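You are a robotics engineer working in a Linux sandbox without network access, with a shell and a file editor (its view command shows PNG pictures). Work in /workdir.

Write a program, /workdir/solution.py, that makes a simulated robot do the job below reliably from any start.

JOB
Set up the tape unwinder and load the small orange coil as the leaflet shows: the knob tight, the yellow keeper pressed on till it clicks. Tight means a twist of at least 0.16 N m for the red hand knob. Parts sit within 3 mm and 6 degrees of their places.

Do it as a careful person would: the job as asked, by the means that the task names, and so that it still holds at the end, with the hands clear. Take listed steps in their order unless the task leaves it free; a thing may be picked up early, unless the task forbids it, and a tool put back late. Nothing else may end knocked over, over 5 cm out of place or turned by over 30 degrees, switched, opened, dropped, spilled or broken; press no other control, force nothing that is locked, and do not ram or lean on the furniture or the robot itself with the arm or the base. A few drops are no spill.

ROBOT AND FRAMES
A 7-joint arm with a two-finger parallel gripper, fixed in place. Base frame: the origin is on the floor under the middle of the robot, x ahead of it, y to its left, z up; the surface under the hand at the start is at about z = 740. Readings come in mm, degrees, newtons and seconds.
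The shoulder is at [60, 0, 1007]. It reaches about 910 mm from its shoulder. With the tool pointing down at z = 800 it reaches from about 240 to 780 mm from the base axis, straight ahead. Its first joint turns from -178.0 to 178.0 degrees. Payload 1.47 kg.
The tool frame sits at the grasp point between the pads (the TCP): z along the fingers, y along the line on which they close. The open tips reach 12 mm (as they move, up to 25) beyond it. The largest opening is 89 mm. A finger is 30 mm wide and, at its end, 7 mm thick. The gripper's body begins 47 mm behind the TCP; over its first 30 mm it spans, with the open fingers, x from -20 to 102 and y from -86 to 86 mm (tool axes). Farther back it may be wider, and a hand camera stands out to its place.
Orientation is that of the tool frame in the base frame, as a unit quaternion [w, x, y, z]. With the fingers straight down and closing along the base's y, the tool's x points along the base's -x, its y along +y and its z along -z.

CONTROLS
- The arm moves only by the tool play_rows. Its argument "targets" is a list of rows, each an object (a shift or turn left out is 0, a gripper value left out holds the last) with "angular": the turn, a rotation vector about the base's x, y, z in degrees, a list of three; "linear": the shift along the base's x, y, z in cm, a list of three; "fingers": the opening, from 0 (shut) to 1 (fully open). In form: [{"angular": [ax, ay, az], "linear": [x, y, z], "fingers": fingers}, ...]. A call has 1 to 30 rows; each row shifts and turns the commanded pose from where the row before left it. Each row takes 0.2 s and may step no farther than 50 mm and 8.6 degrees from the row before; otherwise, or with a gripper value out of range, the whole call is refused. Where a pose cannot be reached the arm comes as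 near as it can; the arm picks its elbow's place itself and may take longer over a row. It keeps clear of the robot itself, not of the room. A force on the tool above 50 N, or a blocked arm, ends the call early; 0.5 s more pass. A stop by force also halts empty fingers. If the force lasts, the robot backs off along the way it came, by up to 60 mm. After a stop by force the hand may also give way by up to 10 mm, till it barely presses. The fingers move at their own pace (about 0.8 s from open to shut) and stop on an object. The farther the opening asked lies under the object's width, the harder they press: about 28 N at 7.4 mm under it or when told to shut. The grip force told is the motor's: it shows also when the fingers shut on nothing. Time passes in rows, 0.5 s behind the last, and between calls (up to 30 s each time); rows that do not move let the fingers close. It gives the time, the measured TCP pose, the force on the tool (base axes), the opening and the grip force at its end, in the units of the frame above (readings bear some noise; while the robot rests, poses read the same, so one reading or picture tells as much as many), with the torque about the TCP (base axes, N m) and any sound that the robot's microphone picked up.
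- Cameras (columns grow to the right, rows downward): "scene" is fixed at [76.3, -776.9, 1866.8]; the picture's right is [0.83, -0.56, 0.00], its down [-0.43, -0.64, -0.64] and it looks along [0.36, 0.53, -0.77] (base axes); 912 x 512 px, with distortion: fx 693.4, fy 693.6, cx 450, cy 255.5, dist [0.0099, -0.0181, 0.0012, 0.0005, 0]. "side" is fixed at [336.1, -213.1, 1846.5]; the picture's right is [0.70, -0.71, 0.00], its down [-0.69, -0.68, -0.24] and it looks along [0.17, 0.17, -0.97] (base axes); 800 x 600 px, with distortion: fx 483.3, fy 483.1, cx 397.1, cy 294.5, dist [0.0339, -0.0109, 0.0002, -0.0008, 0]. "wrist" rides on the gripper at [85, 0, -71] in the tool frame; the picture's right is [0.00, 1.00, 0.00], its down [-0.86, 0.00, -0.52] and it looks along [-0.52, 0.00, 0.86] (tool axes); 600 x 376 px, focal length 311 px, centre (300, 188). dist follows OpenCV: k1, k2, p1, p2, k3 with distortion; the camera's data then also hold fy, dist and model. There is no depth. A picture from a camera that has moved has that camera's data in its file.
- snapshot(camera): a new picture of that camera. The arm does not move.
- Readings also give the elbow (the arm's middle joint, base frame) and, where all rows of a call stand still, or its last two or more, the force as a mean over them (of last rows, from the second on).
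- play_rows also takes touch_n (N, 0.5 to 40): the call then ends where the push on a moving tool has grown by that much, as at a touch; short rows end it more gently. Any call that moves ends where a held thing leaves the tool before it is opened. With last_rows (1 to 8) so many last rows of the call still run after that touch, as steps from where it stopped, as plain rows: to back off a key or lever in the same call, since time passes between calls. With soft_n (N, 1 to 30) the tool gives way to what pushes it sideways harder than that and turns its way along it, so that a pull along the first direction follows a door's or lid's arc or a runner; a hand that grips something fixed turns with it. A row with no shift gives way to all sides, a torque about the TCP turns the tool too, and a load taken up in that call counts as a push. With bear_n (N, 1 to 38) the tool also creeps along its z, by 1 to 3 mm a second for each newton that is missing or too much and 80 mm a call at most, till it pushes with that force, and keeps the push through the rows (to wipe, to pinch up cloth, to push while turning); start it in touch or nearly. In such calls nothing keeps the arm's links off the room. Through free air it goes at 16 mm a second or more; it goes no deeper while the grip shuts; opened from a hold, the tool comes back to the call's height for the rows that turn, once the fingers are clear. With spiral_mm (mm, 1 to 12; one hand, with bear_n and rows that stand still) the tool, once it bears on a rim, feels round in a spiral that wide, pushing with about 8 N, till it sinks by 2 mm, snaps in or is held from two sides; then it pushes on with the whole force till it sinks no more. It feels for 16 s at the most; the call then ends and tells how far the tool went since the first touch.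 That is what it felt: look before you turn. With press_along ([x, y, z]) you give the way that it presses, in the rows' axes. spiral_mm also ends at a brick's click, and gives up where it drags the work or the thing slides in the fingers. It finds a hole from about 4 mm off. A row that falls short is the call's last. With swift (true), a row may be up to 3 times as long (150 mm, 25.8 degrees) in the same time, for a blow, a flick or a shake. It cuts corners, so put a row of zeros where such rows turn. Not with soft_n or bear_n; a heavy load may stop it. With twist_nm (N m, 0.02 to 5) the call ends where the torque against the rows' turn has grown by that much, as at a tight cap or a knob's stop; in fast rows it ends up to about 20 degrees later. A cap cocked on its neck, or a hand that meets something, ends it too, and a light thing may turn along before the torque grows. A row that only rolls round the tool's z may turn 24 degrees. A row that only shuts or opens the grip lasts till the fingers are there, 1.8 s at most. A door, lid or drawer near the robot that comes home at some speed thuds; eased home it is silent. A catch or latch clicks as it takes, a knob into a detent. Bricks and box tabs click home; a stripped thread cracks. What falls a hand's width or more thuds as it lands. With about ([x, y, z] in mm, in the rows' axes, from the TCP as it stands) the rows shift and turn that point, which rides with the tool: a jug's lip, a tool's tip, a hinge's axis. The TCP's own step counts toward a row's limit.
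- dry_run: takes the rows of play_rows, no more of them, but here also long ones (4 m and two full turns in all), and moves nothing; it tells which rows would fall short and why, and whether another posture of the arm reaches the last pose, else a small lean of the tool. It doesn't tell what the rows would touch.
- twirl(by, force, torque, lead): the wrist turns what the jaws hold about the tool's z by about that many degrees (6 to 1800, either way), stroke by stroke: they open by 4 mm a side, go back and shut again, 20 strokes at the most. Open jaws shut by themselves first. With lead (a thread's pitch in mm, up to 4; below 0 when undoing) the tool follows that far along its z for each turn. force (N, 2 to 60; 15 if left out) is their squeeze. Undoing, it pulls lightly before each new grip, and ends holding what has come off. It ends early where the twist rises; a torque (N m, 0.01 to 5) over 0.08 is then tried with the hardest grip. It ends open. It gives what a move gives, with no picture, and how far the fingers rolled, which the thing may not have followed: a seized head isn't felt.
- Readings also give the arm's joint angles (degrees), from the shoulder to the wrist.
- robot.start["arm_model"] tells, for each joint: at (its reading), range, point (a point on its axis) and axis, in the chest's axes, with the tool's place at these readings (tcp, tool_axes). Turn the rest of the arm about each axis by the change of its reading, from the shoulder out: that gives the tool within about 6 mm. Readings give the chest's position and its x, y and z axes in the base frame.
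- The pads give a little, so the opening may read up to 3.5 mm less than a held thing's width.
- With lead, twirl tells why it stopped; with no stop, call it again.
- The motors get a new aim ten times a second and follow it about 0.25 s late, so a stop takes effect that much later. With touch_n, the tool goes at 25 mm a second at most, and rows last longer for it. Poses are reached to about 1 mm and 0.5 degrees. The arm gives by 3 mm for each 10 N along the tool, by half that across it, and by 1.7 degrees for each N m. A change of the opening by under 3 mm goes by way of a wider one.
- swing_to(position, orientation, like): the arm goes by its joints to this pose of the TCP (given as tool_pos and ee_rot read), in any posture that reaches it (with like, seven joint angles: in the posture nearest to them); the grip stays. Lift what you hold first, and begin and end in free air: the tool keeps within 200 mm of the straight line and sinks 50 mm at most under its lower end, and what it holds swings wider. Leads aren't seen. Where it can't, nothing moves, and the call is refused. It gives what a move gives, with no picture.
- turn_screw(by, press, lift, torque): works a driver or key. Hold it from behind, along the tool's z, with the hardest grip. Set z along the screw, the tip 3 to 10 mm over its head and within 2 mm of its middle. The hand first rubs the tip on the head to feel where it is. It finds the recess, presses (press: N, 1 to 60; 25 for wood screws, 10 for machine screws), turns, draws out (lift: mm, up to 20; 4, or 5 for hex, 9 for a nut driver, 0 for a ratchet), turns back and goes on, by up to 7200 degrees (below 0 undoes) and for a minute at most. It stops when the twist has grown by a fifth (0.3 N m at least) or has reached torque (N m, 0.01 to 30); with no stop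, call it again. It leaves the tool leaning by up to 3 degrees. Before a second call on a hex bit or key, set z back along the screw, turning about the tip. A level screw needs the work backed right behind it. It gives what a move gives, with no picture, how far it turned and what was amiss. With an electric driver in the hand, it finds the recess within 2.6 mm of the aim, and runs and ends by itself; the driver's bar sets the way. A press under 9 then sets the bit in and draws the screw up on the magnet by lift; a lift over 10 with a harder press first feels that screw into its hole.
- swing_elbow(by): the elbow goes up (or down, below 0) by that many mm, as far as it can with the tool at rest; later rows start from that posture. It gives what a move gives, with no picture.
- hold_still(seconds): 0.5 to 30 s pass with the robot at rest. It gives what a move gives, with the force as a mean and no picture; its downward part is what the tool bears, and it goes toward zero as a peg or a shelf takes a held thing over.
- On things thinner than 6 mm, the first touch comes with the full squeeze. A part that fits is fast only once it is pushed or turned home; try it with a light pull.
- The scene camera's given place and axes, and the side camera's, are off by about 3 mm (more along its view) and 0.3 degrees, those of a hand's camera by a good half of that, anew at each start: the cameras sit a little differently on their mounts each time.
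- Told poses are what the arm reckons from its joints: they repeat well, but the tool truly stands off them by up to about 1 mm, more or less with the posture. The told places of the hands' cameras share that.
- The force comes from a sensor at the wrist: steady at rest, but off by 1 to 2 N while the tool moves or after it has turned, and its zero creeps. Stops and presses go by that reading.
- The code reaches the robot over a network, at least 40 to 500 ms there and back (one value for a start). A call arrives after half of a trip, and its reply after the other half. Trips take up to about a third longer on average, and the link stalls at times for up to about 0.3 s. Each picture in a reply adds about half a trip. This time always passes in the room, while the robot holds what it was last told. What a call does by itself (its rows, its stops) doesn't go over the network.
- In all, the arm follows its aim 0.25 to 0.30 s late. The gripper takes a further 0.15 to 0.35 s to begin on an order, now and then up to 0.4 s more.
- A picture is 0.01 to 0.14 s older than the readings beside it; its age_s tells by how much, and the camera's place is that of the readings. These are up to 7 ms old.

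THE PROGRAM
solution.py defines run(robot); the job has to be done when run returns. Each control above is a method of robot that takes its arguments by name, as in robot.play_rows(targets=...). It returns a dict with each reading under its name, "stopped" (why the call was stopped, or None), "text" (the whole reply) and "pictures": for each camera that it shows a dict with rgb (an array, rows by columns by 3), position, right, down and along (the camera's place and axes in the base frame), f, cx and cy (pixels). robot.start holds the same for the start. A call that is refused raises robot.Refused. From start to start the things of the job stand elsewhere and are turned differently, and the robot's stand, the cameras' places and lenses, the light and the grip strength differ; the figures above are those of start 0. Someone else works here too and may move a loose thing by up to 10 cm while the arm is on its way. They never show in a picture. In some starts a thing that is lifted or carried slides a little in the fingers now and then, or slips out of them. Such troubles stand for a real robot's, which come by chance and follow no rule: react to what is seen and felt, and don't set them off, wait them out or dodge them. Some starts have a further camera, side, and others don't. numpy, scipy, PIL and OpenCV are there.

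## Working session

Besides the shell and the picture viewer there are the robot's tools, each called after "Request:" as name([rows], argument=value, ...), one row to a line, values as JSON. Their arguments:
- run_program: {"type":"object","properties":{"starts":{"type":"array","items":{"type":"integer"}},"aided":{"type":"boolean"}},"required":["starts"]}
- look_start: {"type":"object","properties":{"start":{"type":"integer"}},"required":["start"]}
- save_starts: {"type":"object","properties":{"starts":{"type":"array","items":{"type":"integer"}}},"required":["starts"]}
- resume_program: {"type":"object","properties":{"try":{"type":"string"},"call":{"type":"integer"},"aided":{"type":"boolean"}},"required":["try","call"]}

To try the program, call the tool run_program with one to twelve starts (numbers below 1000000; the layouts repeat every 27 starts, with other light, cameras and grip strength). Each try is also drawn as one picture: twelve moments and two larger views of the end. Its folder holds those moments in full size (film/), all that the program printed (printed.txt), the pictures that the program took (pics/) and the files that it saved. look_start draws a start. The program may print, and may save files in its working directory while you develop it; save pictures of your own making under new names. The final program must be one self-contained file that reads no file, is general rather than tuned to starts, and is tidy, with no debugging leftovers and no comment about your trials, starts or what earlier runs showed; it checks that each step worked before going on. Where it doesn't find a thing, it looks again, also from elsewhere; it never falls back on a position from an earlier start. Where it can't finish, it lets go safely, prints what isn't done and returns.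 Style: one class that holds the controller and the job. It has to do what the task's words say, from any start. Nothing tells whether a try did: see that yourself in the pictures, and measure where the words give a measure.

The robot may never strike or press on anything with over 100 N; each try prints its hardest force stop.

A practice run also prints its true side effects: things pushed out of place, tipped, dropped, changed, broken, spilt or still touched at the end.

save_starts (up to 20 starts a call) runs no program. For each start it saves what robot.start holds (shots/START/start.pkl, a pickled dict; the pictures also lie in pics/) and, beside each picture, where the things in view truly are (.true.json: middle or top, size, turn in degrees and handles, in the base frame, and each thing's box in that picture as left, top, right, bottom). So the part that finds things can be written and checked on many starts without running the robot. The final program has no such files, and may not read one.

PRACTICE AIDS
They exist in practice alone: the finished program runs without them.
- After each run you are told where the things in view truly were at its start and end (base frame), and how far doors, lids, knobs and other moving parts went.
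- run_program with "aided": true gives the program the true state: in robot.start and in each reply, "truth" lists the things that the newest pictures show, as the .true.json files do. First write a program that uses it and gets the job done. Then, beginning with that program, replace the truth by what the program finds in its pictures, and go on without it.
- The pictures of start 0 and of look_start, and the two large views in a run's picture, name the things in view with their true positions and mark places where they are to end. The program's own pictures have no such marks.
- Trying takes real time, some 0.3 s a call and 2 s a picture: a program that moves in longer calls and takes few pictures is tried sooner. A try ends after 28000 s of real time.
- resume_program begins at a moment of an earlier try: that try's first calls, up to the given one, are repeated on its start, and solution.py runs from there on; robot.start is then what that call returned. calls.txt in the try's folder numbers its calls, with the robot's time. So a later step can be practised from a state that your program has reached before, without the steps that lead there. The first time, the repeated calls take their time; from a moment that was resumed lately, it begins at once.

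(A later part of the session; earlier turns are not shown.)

View /workdir/dev/sheet_scene_0.png

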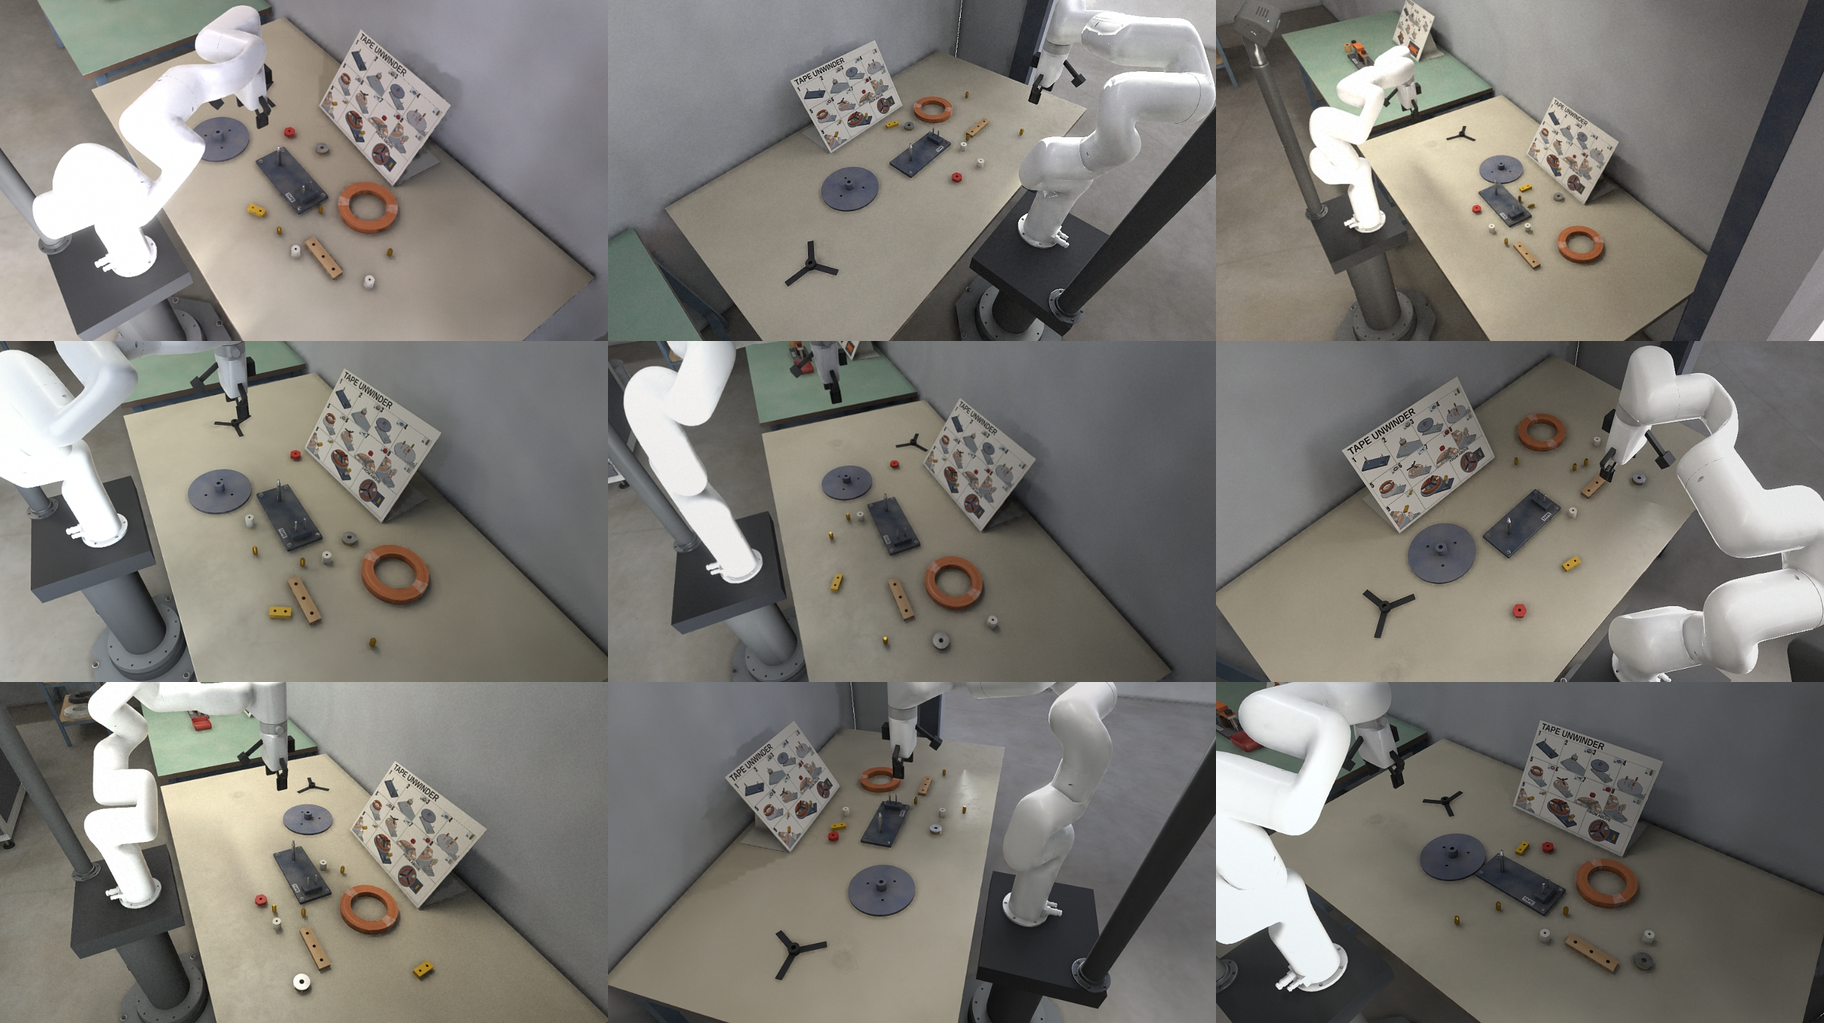

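View /workdir/dev/sheet_scene_9.png

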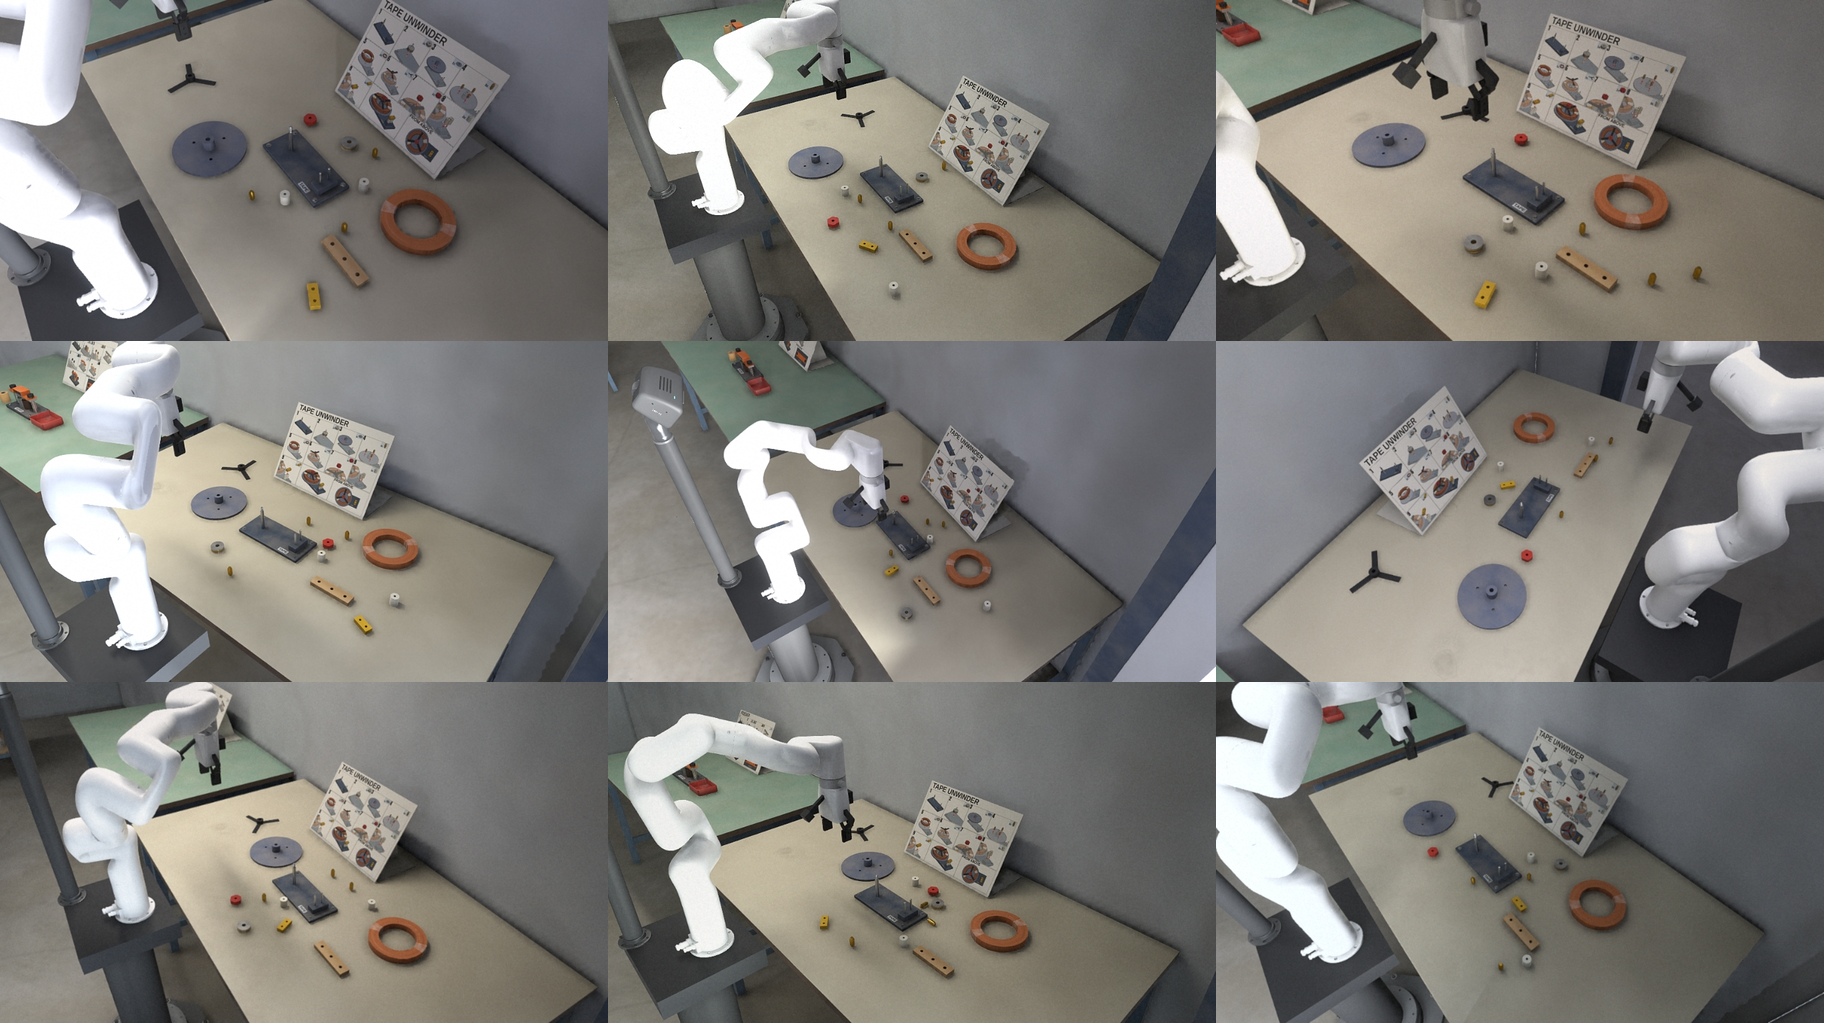

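View /workdir/dev/sheet_scene_18.png

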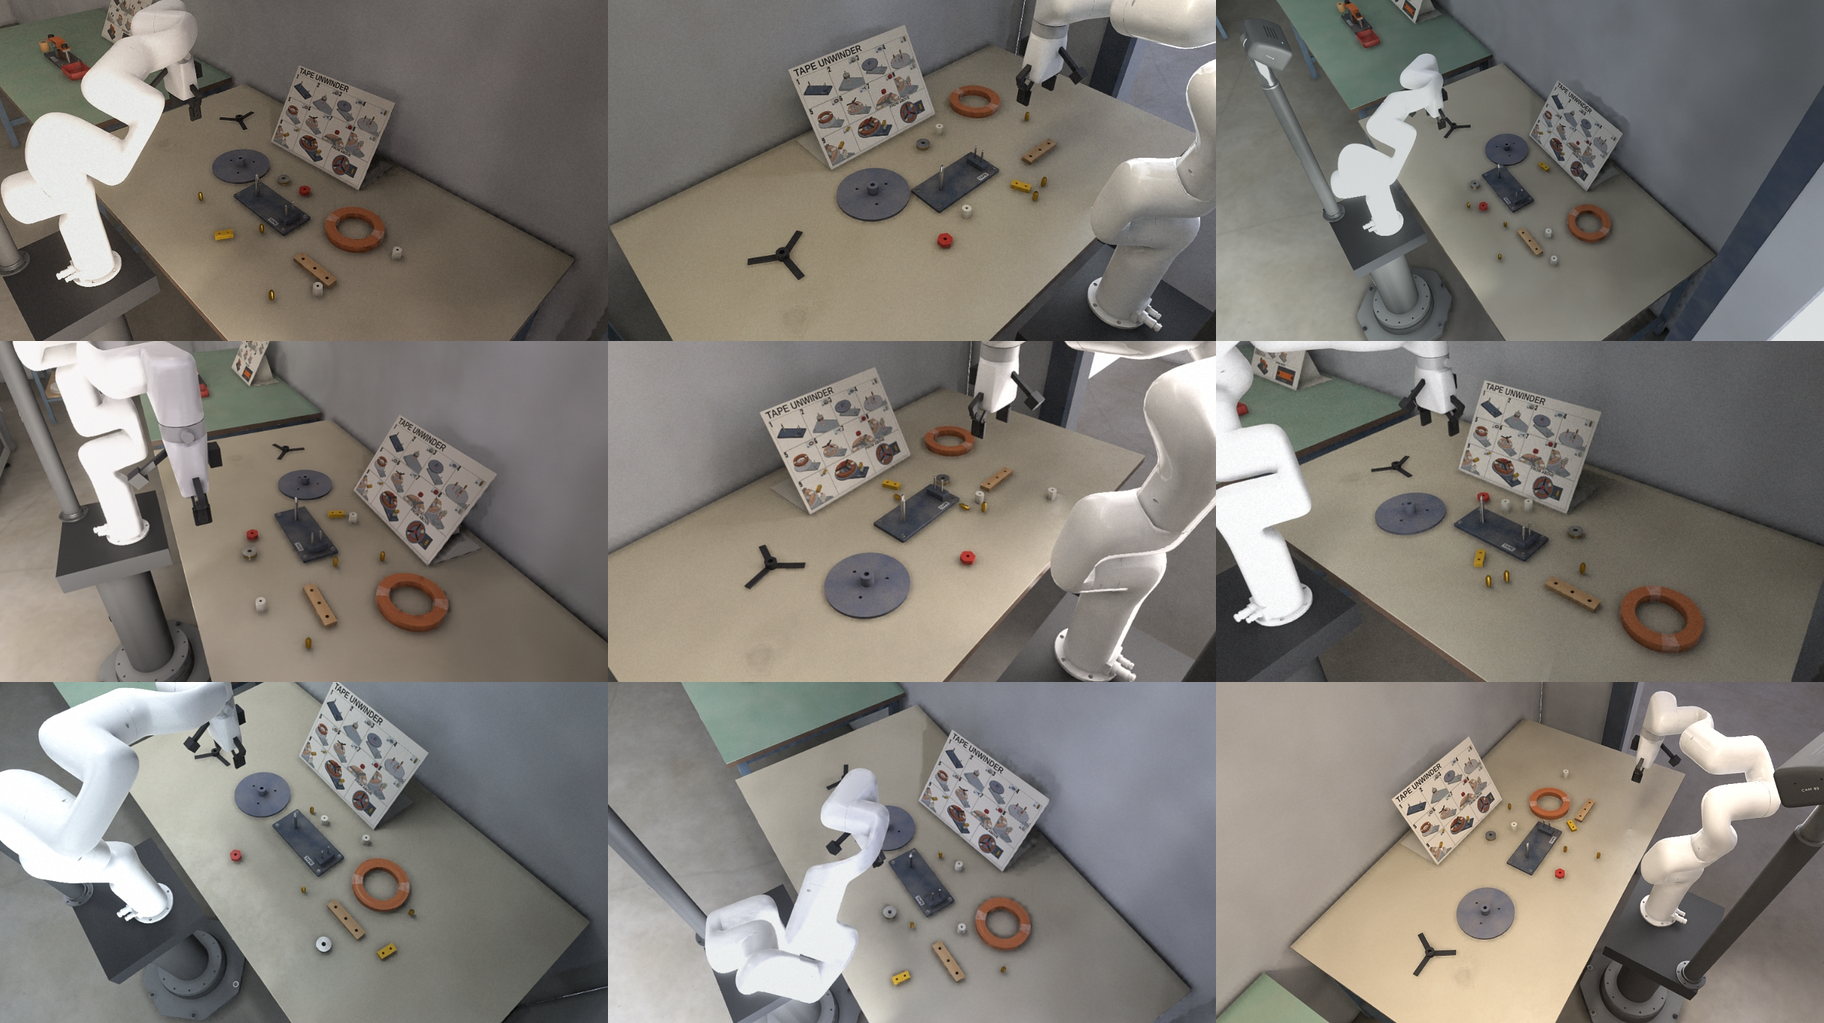

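```bash
cd /workdir; cat > dev/lib0.py <<'E'
import numpy as np, pickle
from scipy.spatial.transform import Rotation as Rot
def q2R(q): return Rot.from_quat([q[1],q[2],q[3],q[0]]).as_matrix()
def R2q(R):
    q=Rot.from_matrix(R).as_quat(); return [float(q[3]),float(q[0]),float(q[1]),float(q[2])]
def rot(ax,deg): return Rot.from_rotvec(np.radians(deg)*np.asarray(ax,float)/np.linalg.norm(ax)).as_matrix()
DOWN=np.diag([-1.,1,-1])
def down(yaw=0,tilt=0): return rot([0,0,1],yaw)@rot([0,1,0],-tilt)@DOWN
CAM=np.array([85.,0,-71]); ALONG=np.array([-0.52,0,0.855])
class B:
    def __init__(s,robot):
        s.r=robot; s.last=robot.start; s.f=s.last['width']/89; s.n=0
    @property
    def p(s): return np.array(s.last['tool_pos'])
    @property
    def R(s): return q2R(s.last['ee_rot'])
    def rows(s,p,R=None,f=None,step=40,astep=8):
        R=s.R if R is None else R
        d=np.array(p,float)-s.p; a=np.degrees(Rot.from_matrix(R@s.R.T).as_rotvec())
        n=max(1,int(np.ceil(max(np.linalg.norm(d)/step,np.linalg.norm(a)/astep))))
        row={'linear':(d/n/10).tolist(),'angular':(a/n).tolist()}
        if f is not None: row['fingers']=f
        return [dict(row) for _ in range(n)]
    def play(s,rows,**k):
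        for i in range(0,len(rows),30):
            s.last=s.r.play_rows(targets=rows[i:i+30],**k)
            if s.last['stopped']: break
        return s.last
    def go(s,p,R=None,f=None,step=40,astep=8,**k):
        s.play(s.rows(p,R,f,step,astep),**k)
        print('go',np.round(p,1),'->',s.p,'F',s.last['wrist_force'],'w',s.last['width'],s.last['stopped'],list(s.last.get('pictures',{})),s.last['clock'])
        return s.last
    def snap(s,name,cam='wrist'):
        r=s.r.snapshot(camera=cam)
        pickle.dump({k:v for k,v in r.items()},open(f'{name}.pkl','wb'))
        return r
    def view(s,pt,R,dist,name):
        s.go(np.array(pt)-R@(CAM+ALONG*dist),R); return s.snap(name)
E
cat > dev/p1.py <<'E'
def run(robot):
    b=B(robot)
    print(robot.start.keys())
    r=b.go([450,0,1050],down(0,0))
    print(r['text']); print(r.keys())
    r=b.snap('a'); print(r['text']); print(r.keys())
    R=down(0,25)
    b.view([860,20,880],R,380,'leaf')
    for i,(x,z) in enumerate([(885,925),(850,860),(820,805)]):
        for j,y in enumerate([120,20,-80]):
            b.view([x,y,z],R,215,f'leaf{i}{j}')
    b.go([450,0,1050],down(0,0))
    print(robot.dry_run(targets=b.rows([850,300,760],down(20,0),step=400))['text'])
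E
cat dev/lib0.py dev/p1.py > solution.py
python3 - <<'E'
import pickle,numpy as np,cv2
d=pickle.load(open('/workdir/shots/0/start.pkl','rb'))
def ray(c,u,v):
    x=(u-c['cx'])/c['f'];y=(v-c['cy'])/c['f']
    r=c['right']*x+c['down']*y+c['along'];return c['position'],r/np.linalg.norm(r)
def tri(rs):
    A=sum(np.eye(3)-np.outer(r,r) for o,r in rs);b=sum((np.eye(3)-np.outer(r,r))@o for o,r in rs);return np.linalg.solve(A,b)
P=d['pictures']
for a,b in [((541,44),(475,42)),((677,157),(631,183)),((590,279),(536,272)),((478,160),(418,155))]:
    print(tri([ray(P['scene'],*a),ray(P['side'],*b)]))
E
```

```text
[986.89421855 202.35356889 993.80153143]
[ 952.41078458 -229.24214393 1005.21659139]
[ 808.85710172 -216.42209468  730.18826809]
[830.4487929  203.86596821 732.15007044]
```

```bash
cd /workdir; sed -i 's/\[(885,925),(850,860),(820,805)\]/[(922,915),(882,845),(845,785)]/; s/\[120,20,-80\]/[130,-10,-140]/; s/R=down(0,25)/R=down(0,29)/; s/\[860,20,880\],R,380/[890,-10,860],R,330/; s/R,215/R,200/' dev/p1.py; cat dev/lib0.py dev/p1.py > solution.py
```

```text
(no output)
```

Request:
run_program(starts=[0])

```text
start 0: the program ran to its end; ended at 26 s after 24 calls; force stops 0; side effects: none; picture: runs/004_start0/film.png
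truly, at the start (base frame, mm): thrust bearing middle [711.0, 22.0, 748.0], turned 94.0 degrees; coil plate middle [459.0, 257.0, 758.0], turned 163.0 degrees; centring pin middle [562.0, -176.0, 757.0], turned -145.0 degrees; centring pin middle [425.0, -166.0, 757.0], turned 95.0 degrees; centring pin middle [634.0, -393.0, 757.0], turned -138.0 degrees; small orange tape coil middle [684.0, -241.0, 751.0], turned -85.0 degrees; three-armed coil retainer middle [707.0, 378.0, 749.0], turned -59.0 degrees; white guide roller middle [427.0, -246.0, 755.0], turned -2.0 degrees; white guide roller middle [533.0, -427.0, 755.0], turned 131.0 degrees; red hand knob middle [664.0, 143.0, 749.0], turned 165.0 degrees; yellow roller keeper middle [412.0, -65.0, 747.0], turned -152.0 degrees
truly, at the end (base frame, mm): thrust bearing middle [711.0, 22.0, 748.0], turned 94.0 degrees; coil plate middle [459.0, 257.0, 758.0], turned 163.0 degrees; centring pin middle [562.0, -176.0, 757.0], turned -145.0 degrees; centring pin middle [425.0, -166.0, 757.0], turned 95.0 degrees; centring pin middle [634.0, -393.0, 757.0], turned -138.0 degrees; small orange tape coil middle [684.0, -241.0, 751.0], turned -85.0 degrees; three-armed coil retainer middle [707.0, 378.0, 749.0], turned -59.0 degrees; white guide roller middle [427.0, -246.0, 755.0], turned -2.0 degrees; white guide roller middle [533.0, -427.0, 755.0], turned 131.0 degrees; red hand knob middle [664.0, 143.0, 749.0], turned 165.0 degrees; yellow roller keeper middle [412.0, -65.0, 747.0], turned -152.0 degrees
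dict_keys(['stopped', 'text', 'clock', 'tool_pos', 'ee_rot', 'wrist_force', 'torque', 'width', 'grip_force', 'joint angles', 'elbow', 'chest position', 'chest axes', 'pictures', 'arm_model'])
go [ 450    0 1050] -> [ 4.5050e+02 -1.0000e-01  1.0499e+03] F [0.4, -0.5, 0.3] w 88.8 None [] 0.9
clock: 0.9
tool_pos: [450.5, -0.1, 1049.9]
ee_rot: [0.001, 0.001, 1.0, 0.0]
wrist_force: [0.4, -0.5, 0.3]
torque: [0.08, 0.06, 0.0]
width: 88.8
grip_force: 0.1
joint angles: [79.5, -43.3, -57.0, 118.6, -35.2, 88.8, -147.8]
elbow: [71.0, -185.1, 1239.8]
joints allow a turn about the tool's z of: [350.0, -60.0]
chest position: [-0.1, -0.2, 1007.0]
chest axes: [[1.0, 0.0, 0.0], [0.0, 1.0, 0.0], [0.0, 0.0, 1.0]]
dict_keys(['stopped', 'text', 'clock', 'tool_pos', 'ee_rot', 'wrist_force', 'torque', 'width', 'grip_force', 'joint angles', 'elbow', "joints allow a turn about the tool's z of", 'chest position', 'chest axes', 'pictures'])
taken
dict_keys(['stopped', 'text', 'taken', 'pictures'])
go [ 711.9  -10.  1002.7] -> [ 711.2   -9.1 1003.5] F [-0.1, 1.6, 2.0] w 88.8 None [] 3.2
go [856.9 130.  993.3] -> [857.9 128.2 993.5] F [-0.2, 1.8, 1.1] w 88.8 None [] 6.0
go [856.9 -10.  993.3] -> [856.4  -8.2 992.5] F [0.0, 1.5, 1.2] w 88.8 None [] 7.7
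go [ 856.9 -140.   993.3] -> [ 855.5 -141.4  993.2] F [-0.4, 0.9, 1.9] w 88.8 None [] 9.7
go [816.9 130.  923.3] -> [818.7 129.8 924.2] F [-0.2, 1.7, 1.6] w 88.8 None [] 12.4
go [816.9 -10.  923.3] -> [816.6 -10.  923.4] F [-0.4, 1.4, 1.8] w 88.8 None [] 14.1
go [ 816.9 -140.   923.3] -> [ 817.3 -141.2  923.6] F [-0.1, 1.3, 1.6] w 88.8 None [] 15.9
go [779.9 130.  863.3] -> [779.7 130.7 863.1] F [-0.1, 1.5, 1.5] w 88.8 None [] 18.6
go [779.9 -10.  863.3] -> [780.1  -9.5 863.6] F [-0.5, 1.9, 1.9] w 88.8 None [] 20.2
go [ 779.9 -140.   863.3] -> [ 780.  -139.8  862.9] F [-0.1, 1.5, 1.8] w 88.8 None [] 21.9
go [ 450    0 1050] -> [4.5040e+02 7.0000e-01 1.0494e+03] F [-0.4, -0.2, 0.1] w 88.8 None [] 25.8
would fall short: row 3 (row 3: joint 1 at its end (1 is at the shoulder); short by 167.0 mm and 6.0 degrees; no clear posture reaches the last pose from here)
```

```bash
cd /workdir; ls runs/004_start0 runs/004_start0/pics; cat runs/004_start0/calls.txt | head; python3 - <<'E'
import pickle,numpy as np,cv2
from PIL import Image
L=lambda n: pickle.load(open(f'/workdir/runs/004_start0/{n}.pkl','rb'))['pictures']['wrist']['rgb'][::-1,::-1]
Image.fromarray(L('leaf')).resize((1800,1128),Image.LANCZOS).save('/workdir/dev/leaf.png')
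im=np.vstack([np.hstack([L(f'leaf{i}{j}') for j in range(3)]) for i in range(3)])
Image.fromarray(im).save('/workdir/dev/leaf9.png')
E
```

```text
runs/004_start0:
a.pkl
calls.txt
film
film.png
leaf.pkl
leaf00.pkl
leaf01.pkl
leaf02.pkl
leaf10.pkl
leaf11.pkl
leaf12.pkl
leaf20.pkl
leaf21.pkl
leaf22.pkl
pics
printed.txt
solution.py

runs/004_start0/pics:
000_scene.json
000_scene.png
000_side.json
000_side.png
000_wrist.json
000_wrist.png
002_wrist.json
002_wrist.png
004_wrist.json
004_wrist.png
007_wrist.json
007_wrist.png
009_wrist.json
009_wrist.png
011_wrist.json
011_wrist.png
014_wrist.json
014_wrist.png
016_wrist.json
016_wrist.png
018_wrist.json
018_wrist.png
021_wrist.json
021_wrist.png
023_wrist.json
023_wrist.png
025_wrist.json
025_wrist.png
1 0.9 s play_rows
2 1.0 s snapshot
3 3.2 s play_rows
4 3.3 s snapshot
5 6.0 s play_rows
6 6.2 s snapshot
7 7.7 s play_rows
8 7.9 s snapshot
9 9.7 s play_rows
10 9.9 s snapshot
```

View /workdir/dev/leaf9.png

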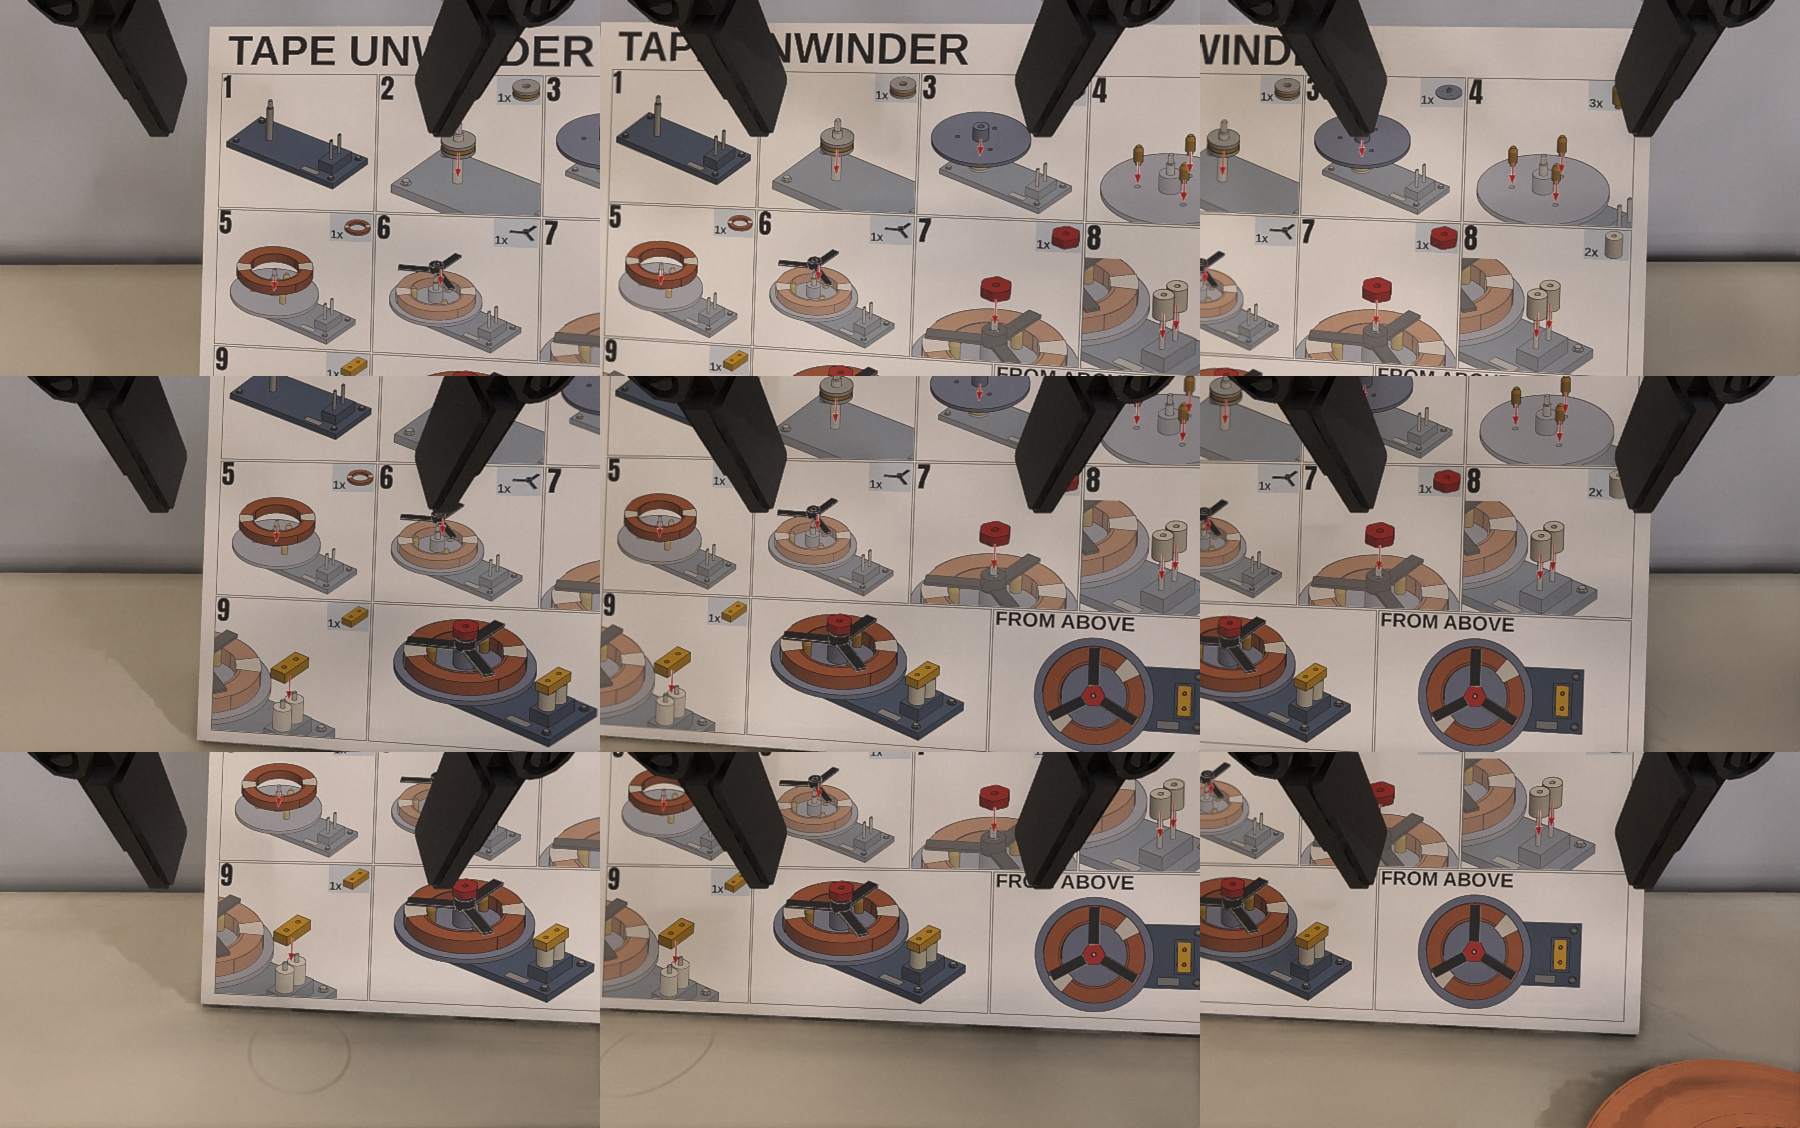

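```bash
cd /workdir; python3 - <<'E'
from PIL import Image
im=Image.open('dev/leaf9.png')
crops=[(1420,880,1600,1020),(760,870,980,1010),(1470,110,1640,230),(760,240,900,360),(610,230,760,350),(780,100,920,215)]
out=Image.new('RGB',(1800,1000),'white')
for i,c in enumerate(crops):
    t=im.crop(c); k=min(600/t.width,500/t.height); out.paste(t.resize((int(t.width*k),int(t.height*k)),Image.BICUBIC),((i%3)*600,(i//3)*500))
out.save('dev/z.png')
E
```

```text
(no output)
```

View /workdir/dev/z.png

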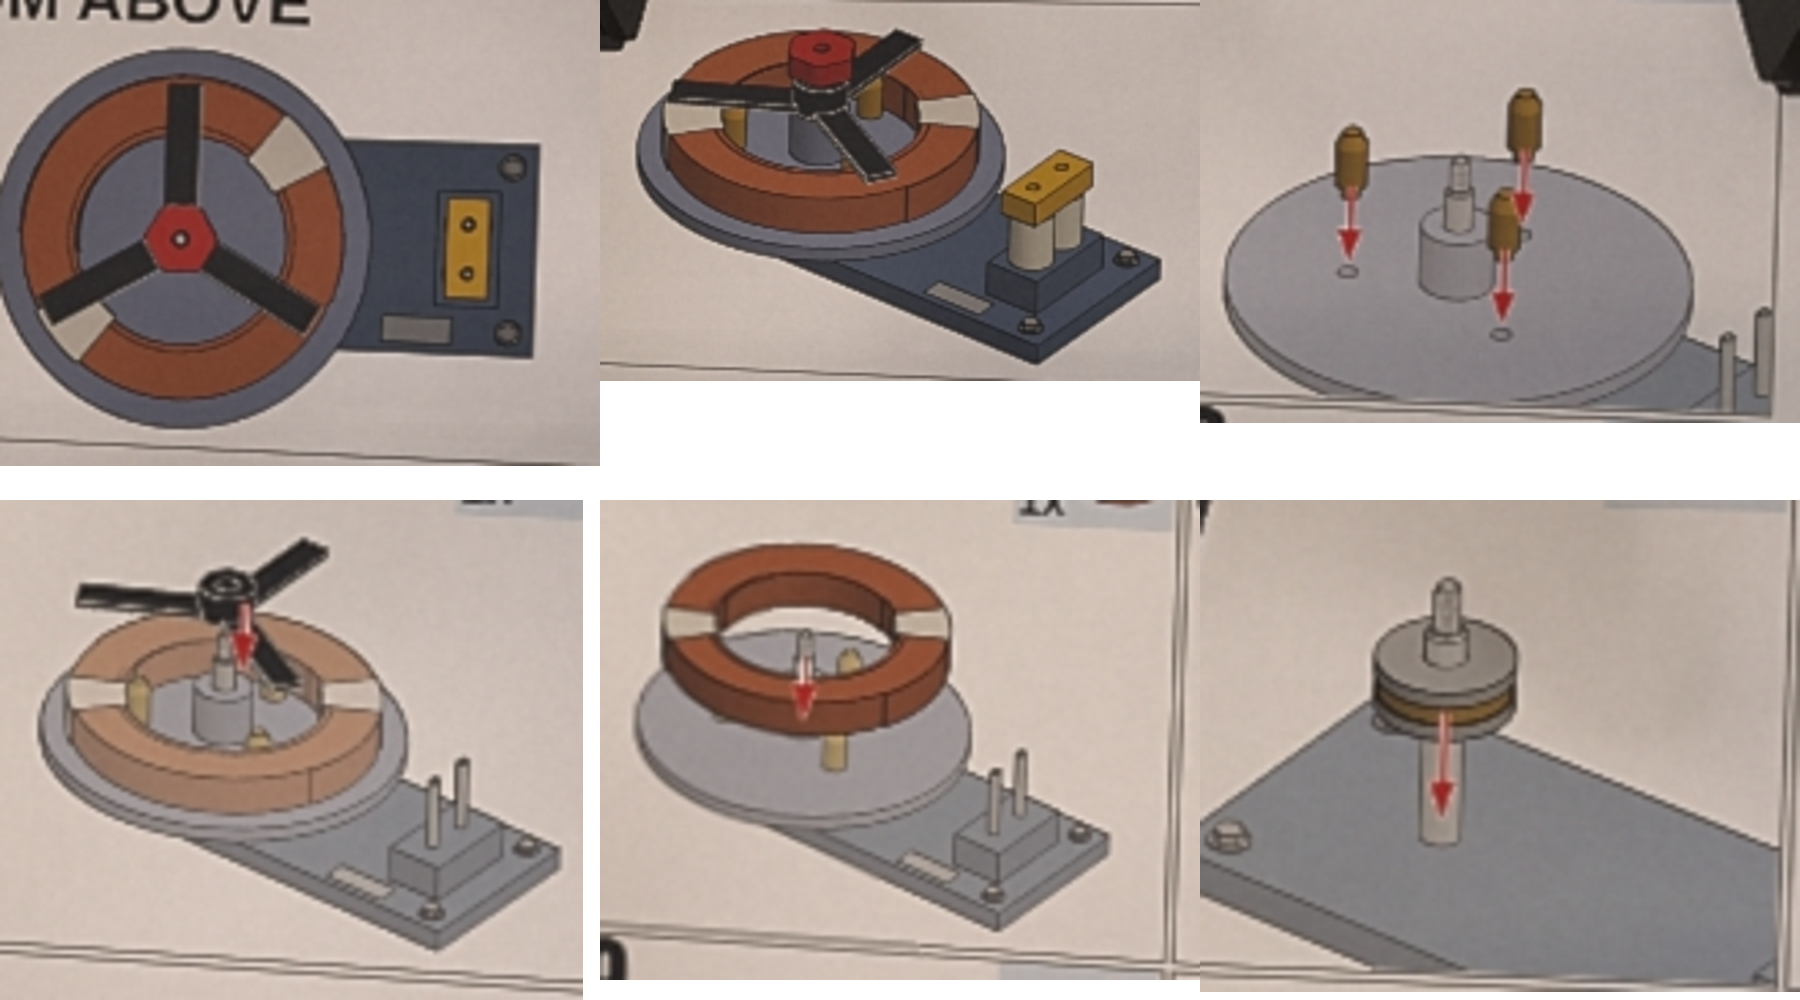

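```bash
cd /workdir; cat > dev/p2.py <<'E'
def run(robot):
    b=B(robot)
    print(robot.start.get('truth'))
    def look(name,pt,tilt,d,yaw=0):
        R=down(yaw,tilt)
        p=np.array(pt)-R@(CAM+ALONG*d)
        b.go([p[0],p[1],max(p[2],880)],R)
        b.go(p,R); b.play([{}]*2); r=b.snap(name)
        b.go([p[0],p[1],max(p[2],880)],R)
        return r
    b.go([450,0,950],down(0,0))
    r=look('base_a',[565,-20,760],0,260); print(r.keys(), r.get('truth'))
    look('spindle_a',[565,50,790],25,150)
    look('spindle_t',[565,50,790],-30,170)
    look('posts_a',[565,-110,780],25,150)
    look('posts_t',[565,-110,780],-30,170)
    look('pin_a',[425,-166,757],20,160)
    look('pin_b',[634,-393,757],30,165,-30)
    look('roller_a',[533,-427,757],25,160,-30)
    look('keeper_a',[412,-65,747],0,150)
    look('bearing_a',[711,22,748],10,160)
    look('knob_a',[664,143,748],20,160)
    look('plate_a',[459,257,758],20,190,20)
    look('plate_t',[459,257,758],-25,220,20)
    look('ret_a',[707,378,748],20,180,30)
    look('coil_a',[684,-241,751],10,200,-20)
    look('strip_a',[470,-330,751],10,180,-20)
    b.go([450,0,1050],down(0,0))
E
cat dev/lib0.py dev/p2.py > solution.py
cat > dev/sheet.py <<'E'
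import sys,pickle,numpy as np
from PIL import Image,ImageDraw
run=sys.argv[1]; names=sys.argv[2:]
out=Image.new('RGB',(1800,376*((len(names)+2)//3)))
for i,n in enumerate(names):
    im=Image.fromarray(pickle.load(open(f'{run}/{n}.pkl','rb'))['pictures']['wrist']['rgb'][::-1,::-1]); ImageDraw.Draw(im).text((5,5),n,fill='yellow')
    out.paste(im,((i%3)*600,(i//3)*376))
out.save('/workdir/dev/z.png')
E
```

```text
(no output)
```

Request:
run_program(starts=[0], aided=true)

```text
start 0: the program ran to its end; ended at 91 s after 82 calls; force stops 0; side effects: none; picture: runs/005_start0/film.png
truly, at the start (base frame, mm): thrust bearing middle [711.0, 22.0, 748.0], turned 94.0 degrees; coil plate middle [459.0, 257.0, 758.0], turned 163.0 degrees; centring pin middle [562.0, -176.0, 757.0], turned -145.0 degrees; centring pin middle [425.0, -166.0, 757.0], turned 95.0 degrees; centring pin middle [634.0, -393.0, 757.0], turned -138.0 degrees; small orange tape coil middle [684.0, -241.0, 751.0], turned -85.0 degrees; three-armed coil retainer middle [707.0, 378.0, 749.0], turned -59.0 degrees; white guide roller middle [427.0, -246.0, 755.0], turned -2.0 degrees; white guide roller middle [533.0, -427.0, 755.0], turned 131.0 degrees; red hand knob middle [664.0, 143.0, 749.0], turned 165.0 degrees; yellow roller keeper middle [412.0, -65.0, 747.0], turned -152.0 degrees
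truly, at the end (base frame, mm): thrust bearing middle [711.0, 22.0, 748.0], turned 94.0 degrees; coil plate middle [459.0, 257.0, 758.0], turned 163.0 degrees; centring pin middle [562.0, -176.0, 757.0], turned -145.0 degrees; centring pin middle [425.0, -166.0, 757.0], turned 95.0 degrees; centring pin middle [634.0, -393.0, 757.0], turned -138.0 degrees; small orange tape coil middle [684.0, -241.0, 751.0], turned -85.0 degrees; three-armed coil retainer middle [707.0, 378.0, 749.0], turned -59.0 degrees; white guide roller middle [427.0, -246.0, 755.0], turned -2.0 degrees; white guide roller middle [533.0, -427.0, 755.0], turned 131.0 degrees; red hand knob middle [664.0, 143.0, 749.0], turned 165.0 degrees; yellow roller keeper middle [412.0, -65.0, 747.0], turned -152.0 degrees
8] F [-0.8, 0.1, 4.0] w 88.8 None [] 37.4
go [ 510.3 -413.9  880. ] -> [ 510.4 -413.9  880. ] F [-0.6, 0.0, 3.4] w 88.8 None [] 38.8
go [ 510.3 -413.9  817.4] -> [ 511.5 -413.6  817.4] F [-0.8, 0.2, 3.8] w 88.8 None [] 39.9
go [ 510.3 -413.9  880. ] -> [ 510.  -414.1  879.8] F [-0.8, -0.3, 3.7] w 88.8 None [] 42.3
go [419. -65. 880.] -> [419.5 -64.4 879.5] F [0.0, -0.5, -0.1] w 88.8 None [] 45.1
go [419.  -65.  804.2] -> [418.5 -66.2 804.1] F [0.0, -0.5, -0.4] w 88.8 None [] 46.4
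go [419. -65. 880.] -> [418.6 -65.  881. ] F [-0.2, -0.5, 0.0] w 88.8 None [] 48.7
go [701.3  22.  880. ] -> [701.3  21.7 879. ] F [-0.3, 0.1, 0.7] w 88.8 None [] 51.0
go [701.3  22.  813.1] -> [701.4  22.3 814.1] F [-0.3, 0.3, 0.6] w 88.8 None [] 52.1
go [701.3  22.  880. ] -> [700.8  21.5 879.3] F [-0.6, 0.4, 0.4] w 88.8 None [] 54.5
go [643.2 143.  880. ] -> [643.8 143.1 880.5] F [-0.4, 1.3, 1.0] w 88.8 None [] 55.9
go [643.2 143.  810.4] -> [643.  143.5 810. ] F [-0.1, 0.4, 1.0] w 88.8 None [] 57.0
go [643.2 143.  880. ] -> [643.6 143.  880.3] F [-0.7, 0.6, 1.2] w 88.8 None [] 59.6
go [417.4 241.9 880. ] -> [416.8 241.6 880.1] F [0.0, 2.0, -0.2] w 88.8 None [] 61.7
go [417.4 241.9 839.2] -> [418.  242.4 839.3] F [-0.7, 1.9, -0.3] w 88.8 None [] 62.8
go [417.4 241.9 880. ] -> [417.4 242.3 880.4] F [0.3, 1.7, -0.3] w 88.8 None [] 65.2
go [480.5 264.8 880. ] -> [480.5 264.4 878.9] F [0.8, -1.0, -2.9] w 88.8 None [] 67.1
go [480.5 264.8 876.6] -> [480.2 265.  877. ] F [0.4, -1.4, -2.9] w 88.8 None [] 68.0
go [480.5 264.8 880. ] -> [480.5 264.9 880.3] F [0.3, -1.3, -3.0] w 88.8 None [] 70.1
go [675.4 359.8 880. ] -> [675.4 360.  880.3] F [0.5, 2.4, -0.8] w 88.8 None [] 72.1
go [675.4 359.8 823. ] -> [675.4 360.5 822.6] F [-0.1, 1.8, -1.1] w 88.8 None [] 73.2
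go [675.4 359.8 880. ] -> [675.  359.2 879.1] F [0.3, 1.5, -1.4] w 88.8 None [] 75.5
go [ 650.1 -228.7  880. ] -> [ 649.6 -228.3  881.4] F [-0.2, -0.1, 2.1] w 88.8 None [] 79.2
go [ 650.1 -228.7  846.2] -> [ 651.  -228.7  846.4] F [-0.4, -0.2, 2.4] w 88.8 None [] 80.1
go [ 650.1 -228.7  880. ] -> [ 650.3 -228.5  880.2] F [-0.3, -0.2, 1.8] w 88.8 None [] 82.4
go [ 448.5 -322.2  880. ] -> [ 447.9 -321.9  880.3] F [-0.6, -0.7, 2.2] w 88.8 None [] 84.2
go [ 448.5 -322.2  831.1] -> [ 448.5 -321.9  830.6] F [0.0, -0.3, 1.9] w 88.8 None [] 85.5
go [ 448.5 -322.2  880. ] -> [ 448.9 -322.4  880.2] F [-0.5, -0.7, 1.9] w 88.8 None [] 87.8
go [ 450    0 1050] -> [ 4.4970e+02 -3.0000e-01  1.0507e+03] F [-0.1, -0.4, 0.2] w 88.8 None [] 90.5
```

```bash
cd /workdir; python3 dev/sheet.py runs/005_start0 base_a spindle_a spindle_t posts_a posts_t pin_a pin_b roller_a keeper_a; cp dev/z.png dev/z1.png; python3 dev/sheet.py runs/005_start0 bearing_a knob_a plate_a plate_t ret_a coil_a strip_a; grep -a "dict_keys" runs/005_start0/printed.txt | cut -c1-900
```

```text
dict_keys(['stopped', 'text', 'taken', 'truth', 'pictures']) [{'name': 'thrust bearing', 'centre': [711.0, 22.0, 748.0], 'size': [42.0, 42.0, 16.0], 'yaw': 94.0, 'tilt': 0, 'foot_top_z': [740.0, 756.0]}, {'name': 'coil plate', 'centre': [459.0, 257.0, 758.0], 'size': [199.0, 200.0, 36.0], 'yaw': 163.0, 'tilt': 0, 'foot_top_z': [740.0, 776.0]}, {'name': 'centring pin', 'centre': [562.0, -176.0, 757.0], 'size': [14.0, 14.0, 34.0], 'yaw': -145.0, 'tilt': 0, 'foot_top_z': [740.0, 773.0]}, {'name': 'centring pin', 'centre': [425.0, -166.0, 757.0], 'size': [14.0, 14.0, 34.0], 'yaw': 95.0, 'tilt': 0, 'foot_top_z': [740.0, 773.0]}, {'name': 'centring pin', 'centre': [634.0, -393.0, 757.0], 'size': [14.0, 14.0, 34.0], 'yaw': -138.0, 'tilt':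 0, 'foot_top_z': [740.0, 773.0]}, {'name': 'small orange tape coil', 'centre': [684.0, -241.0, 751.0], 'size': [174.0, 174.0, 22.0], 'yaw': -85.0, 'tilt': 0, 
```

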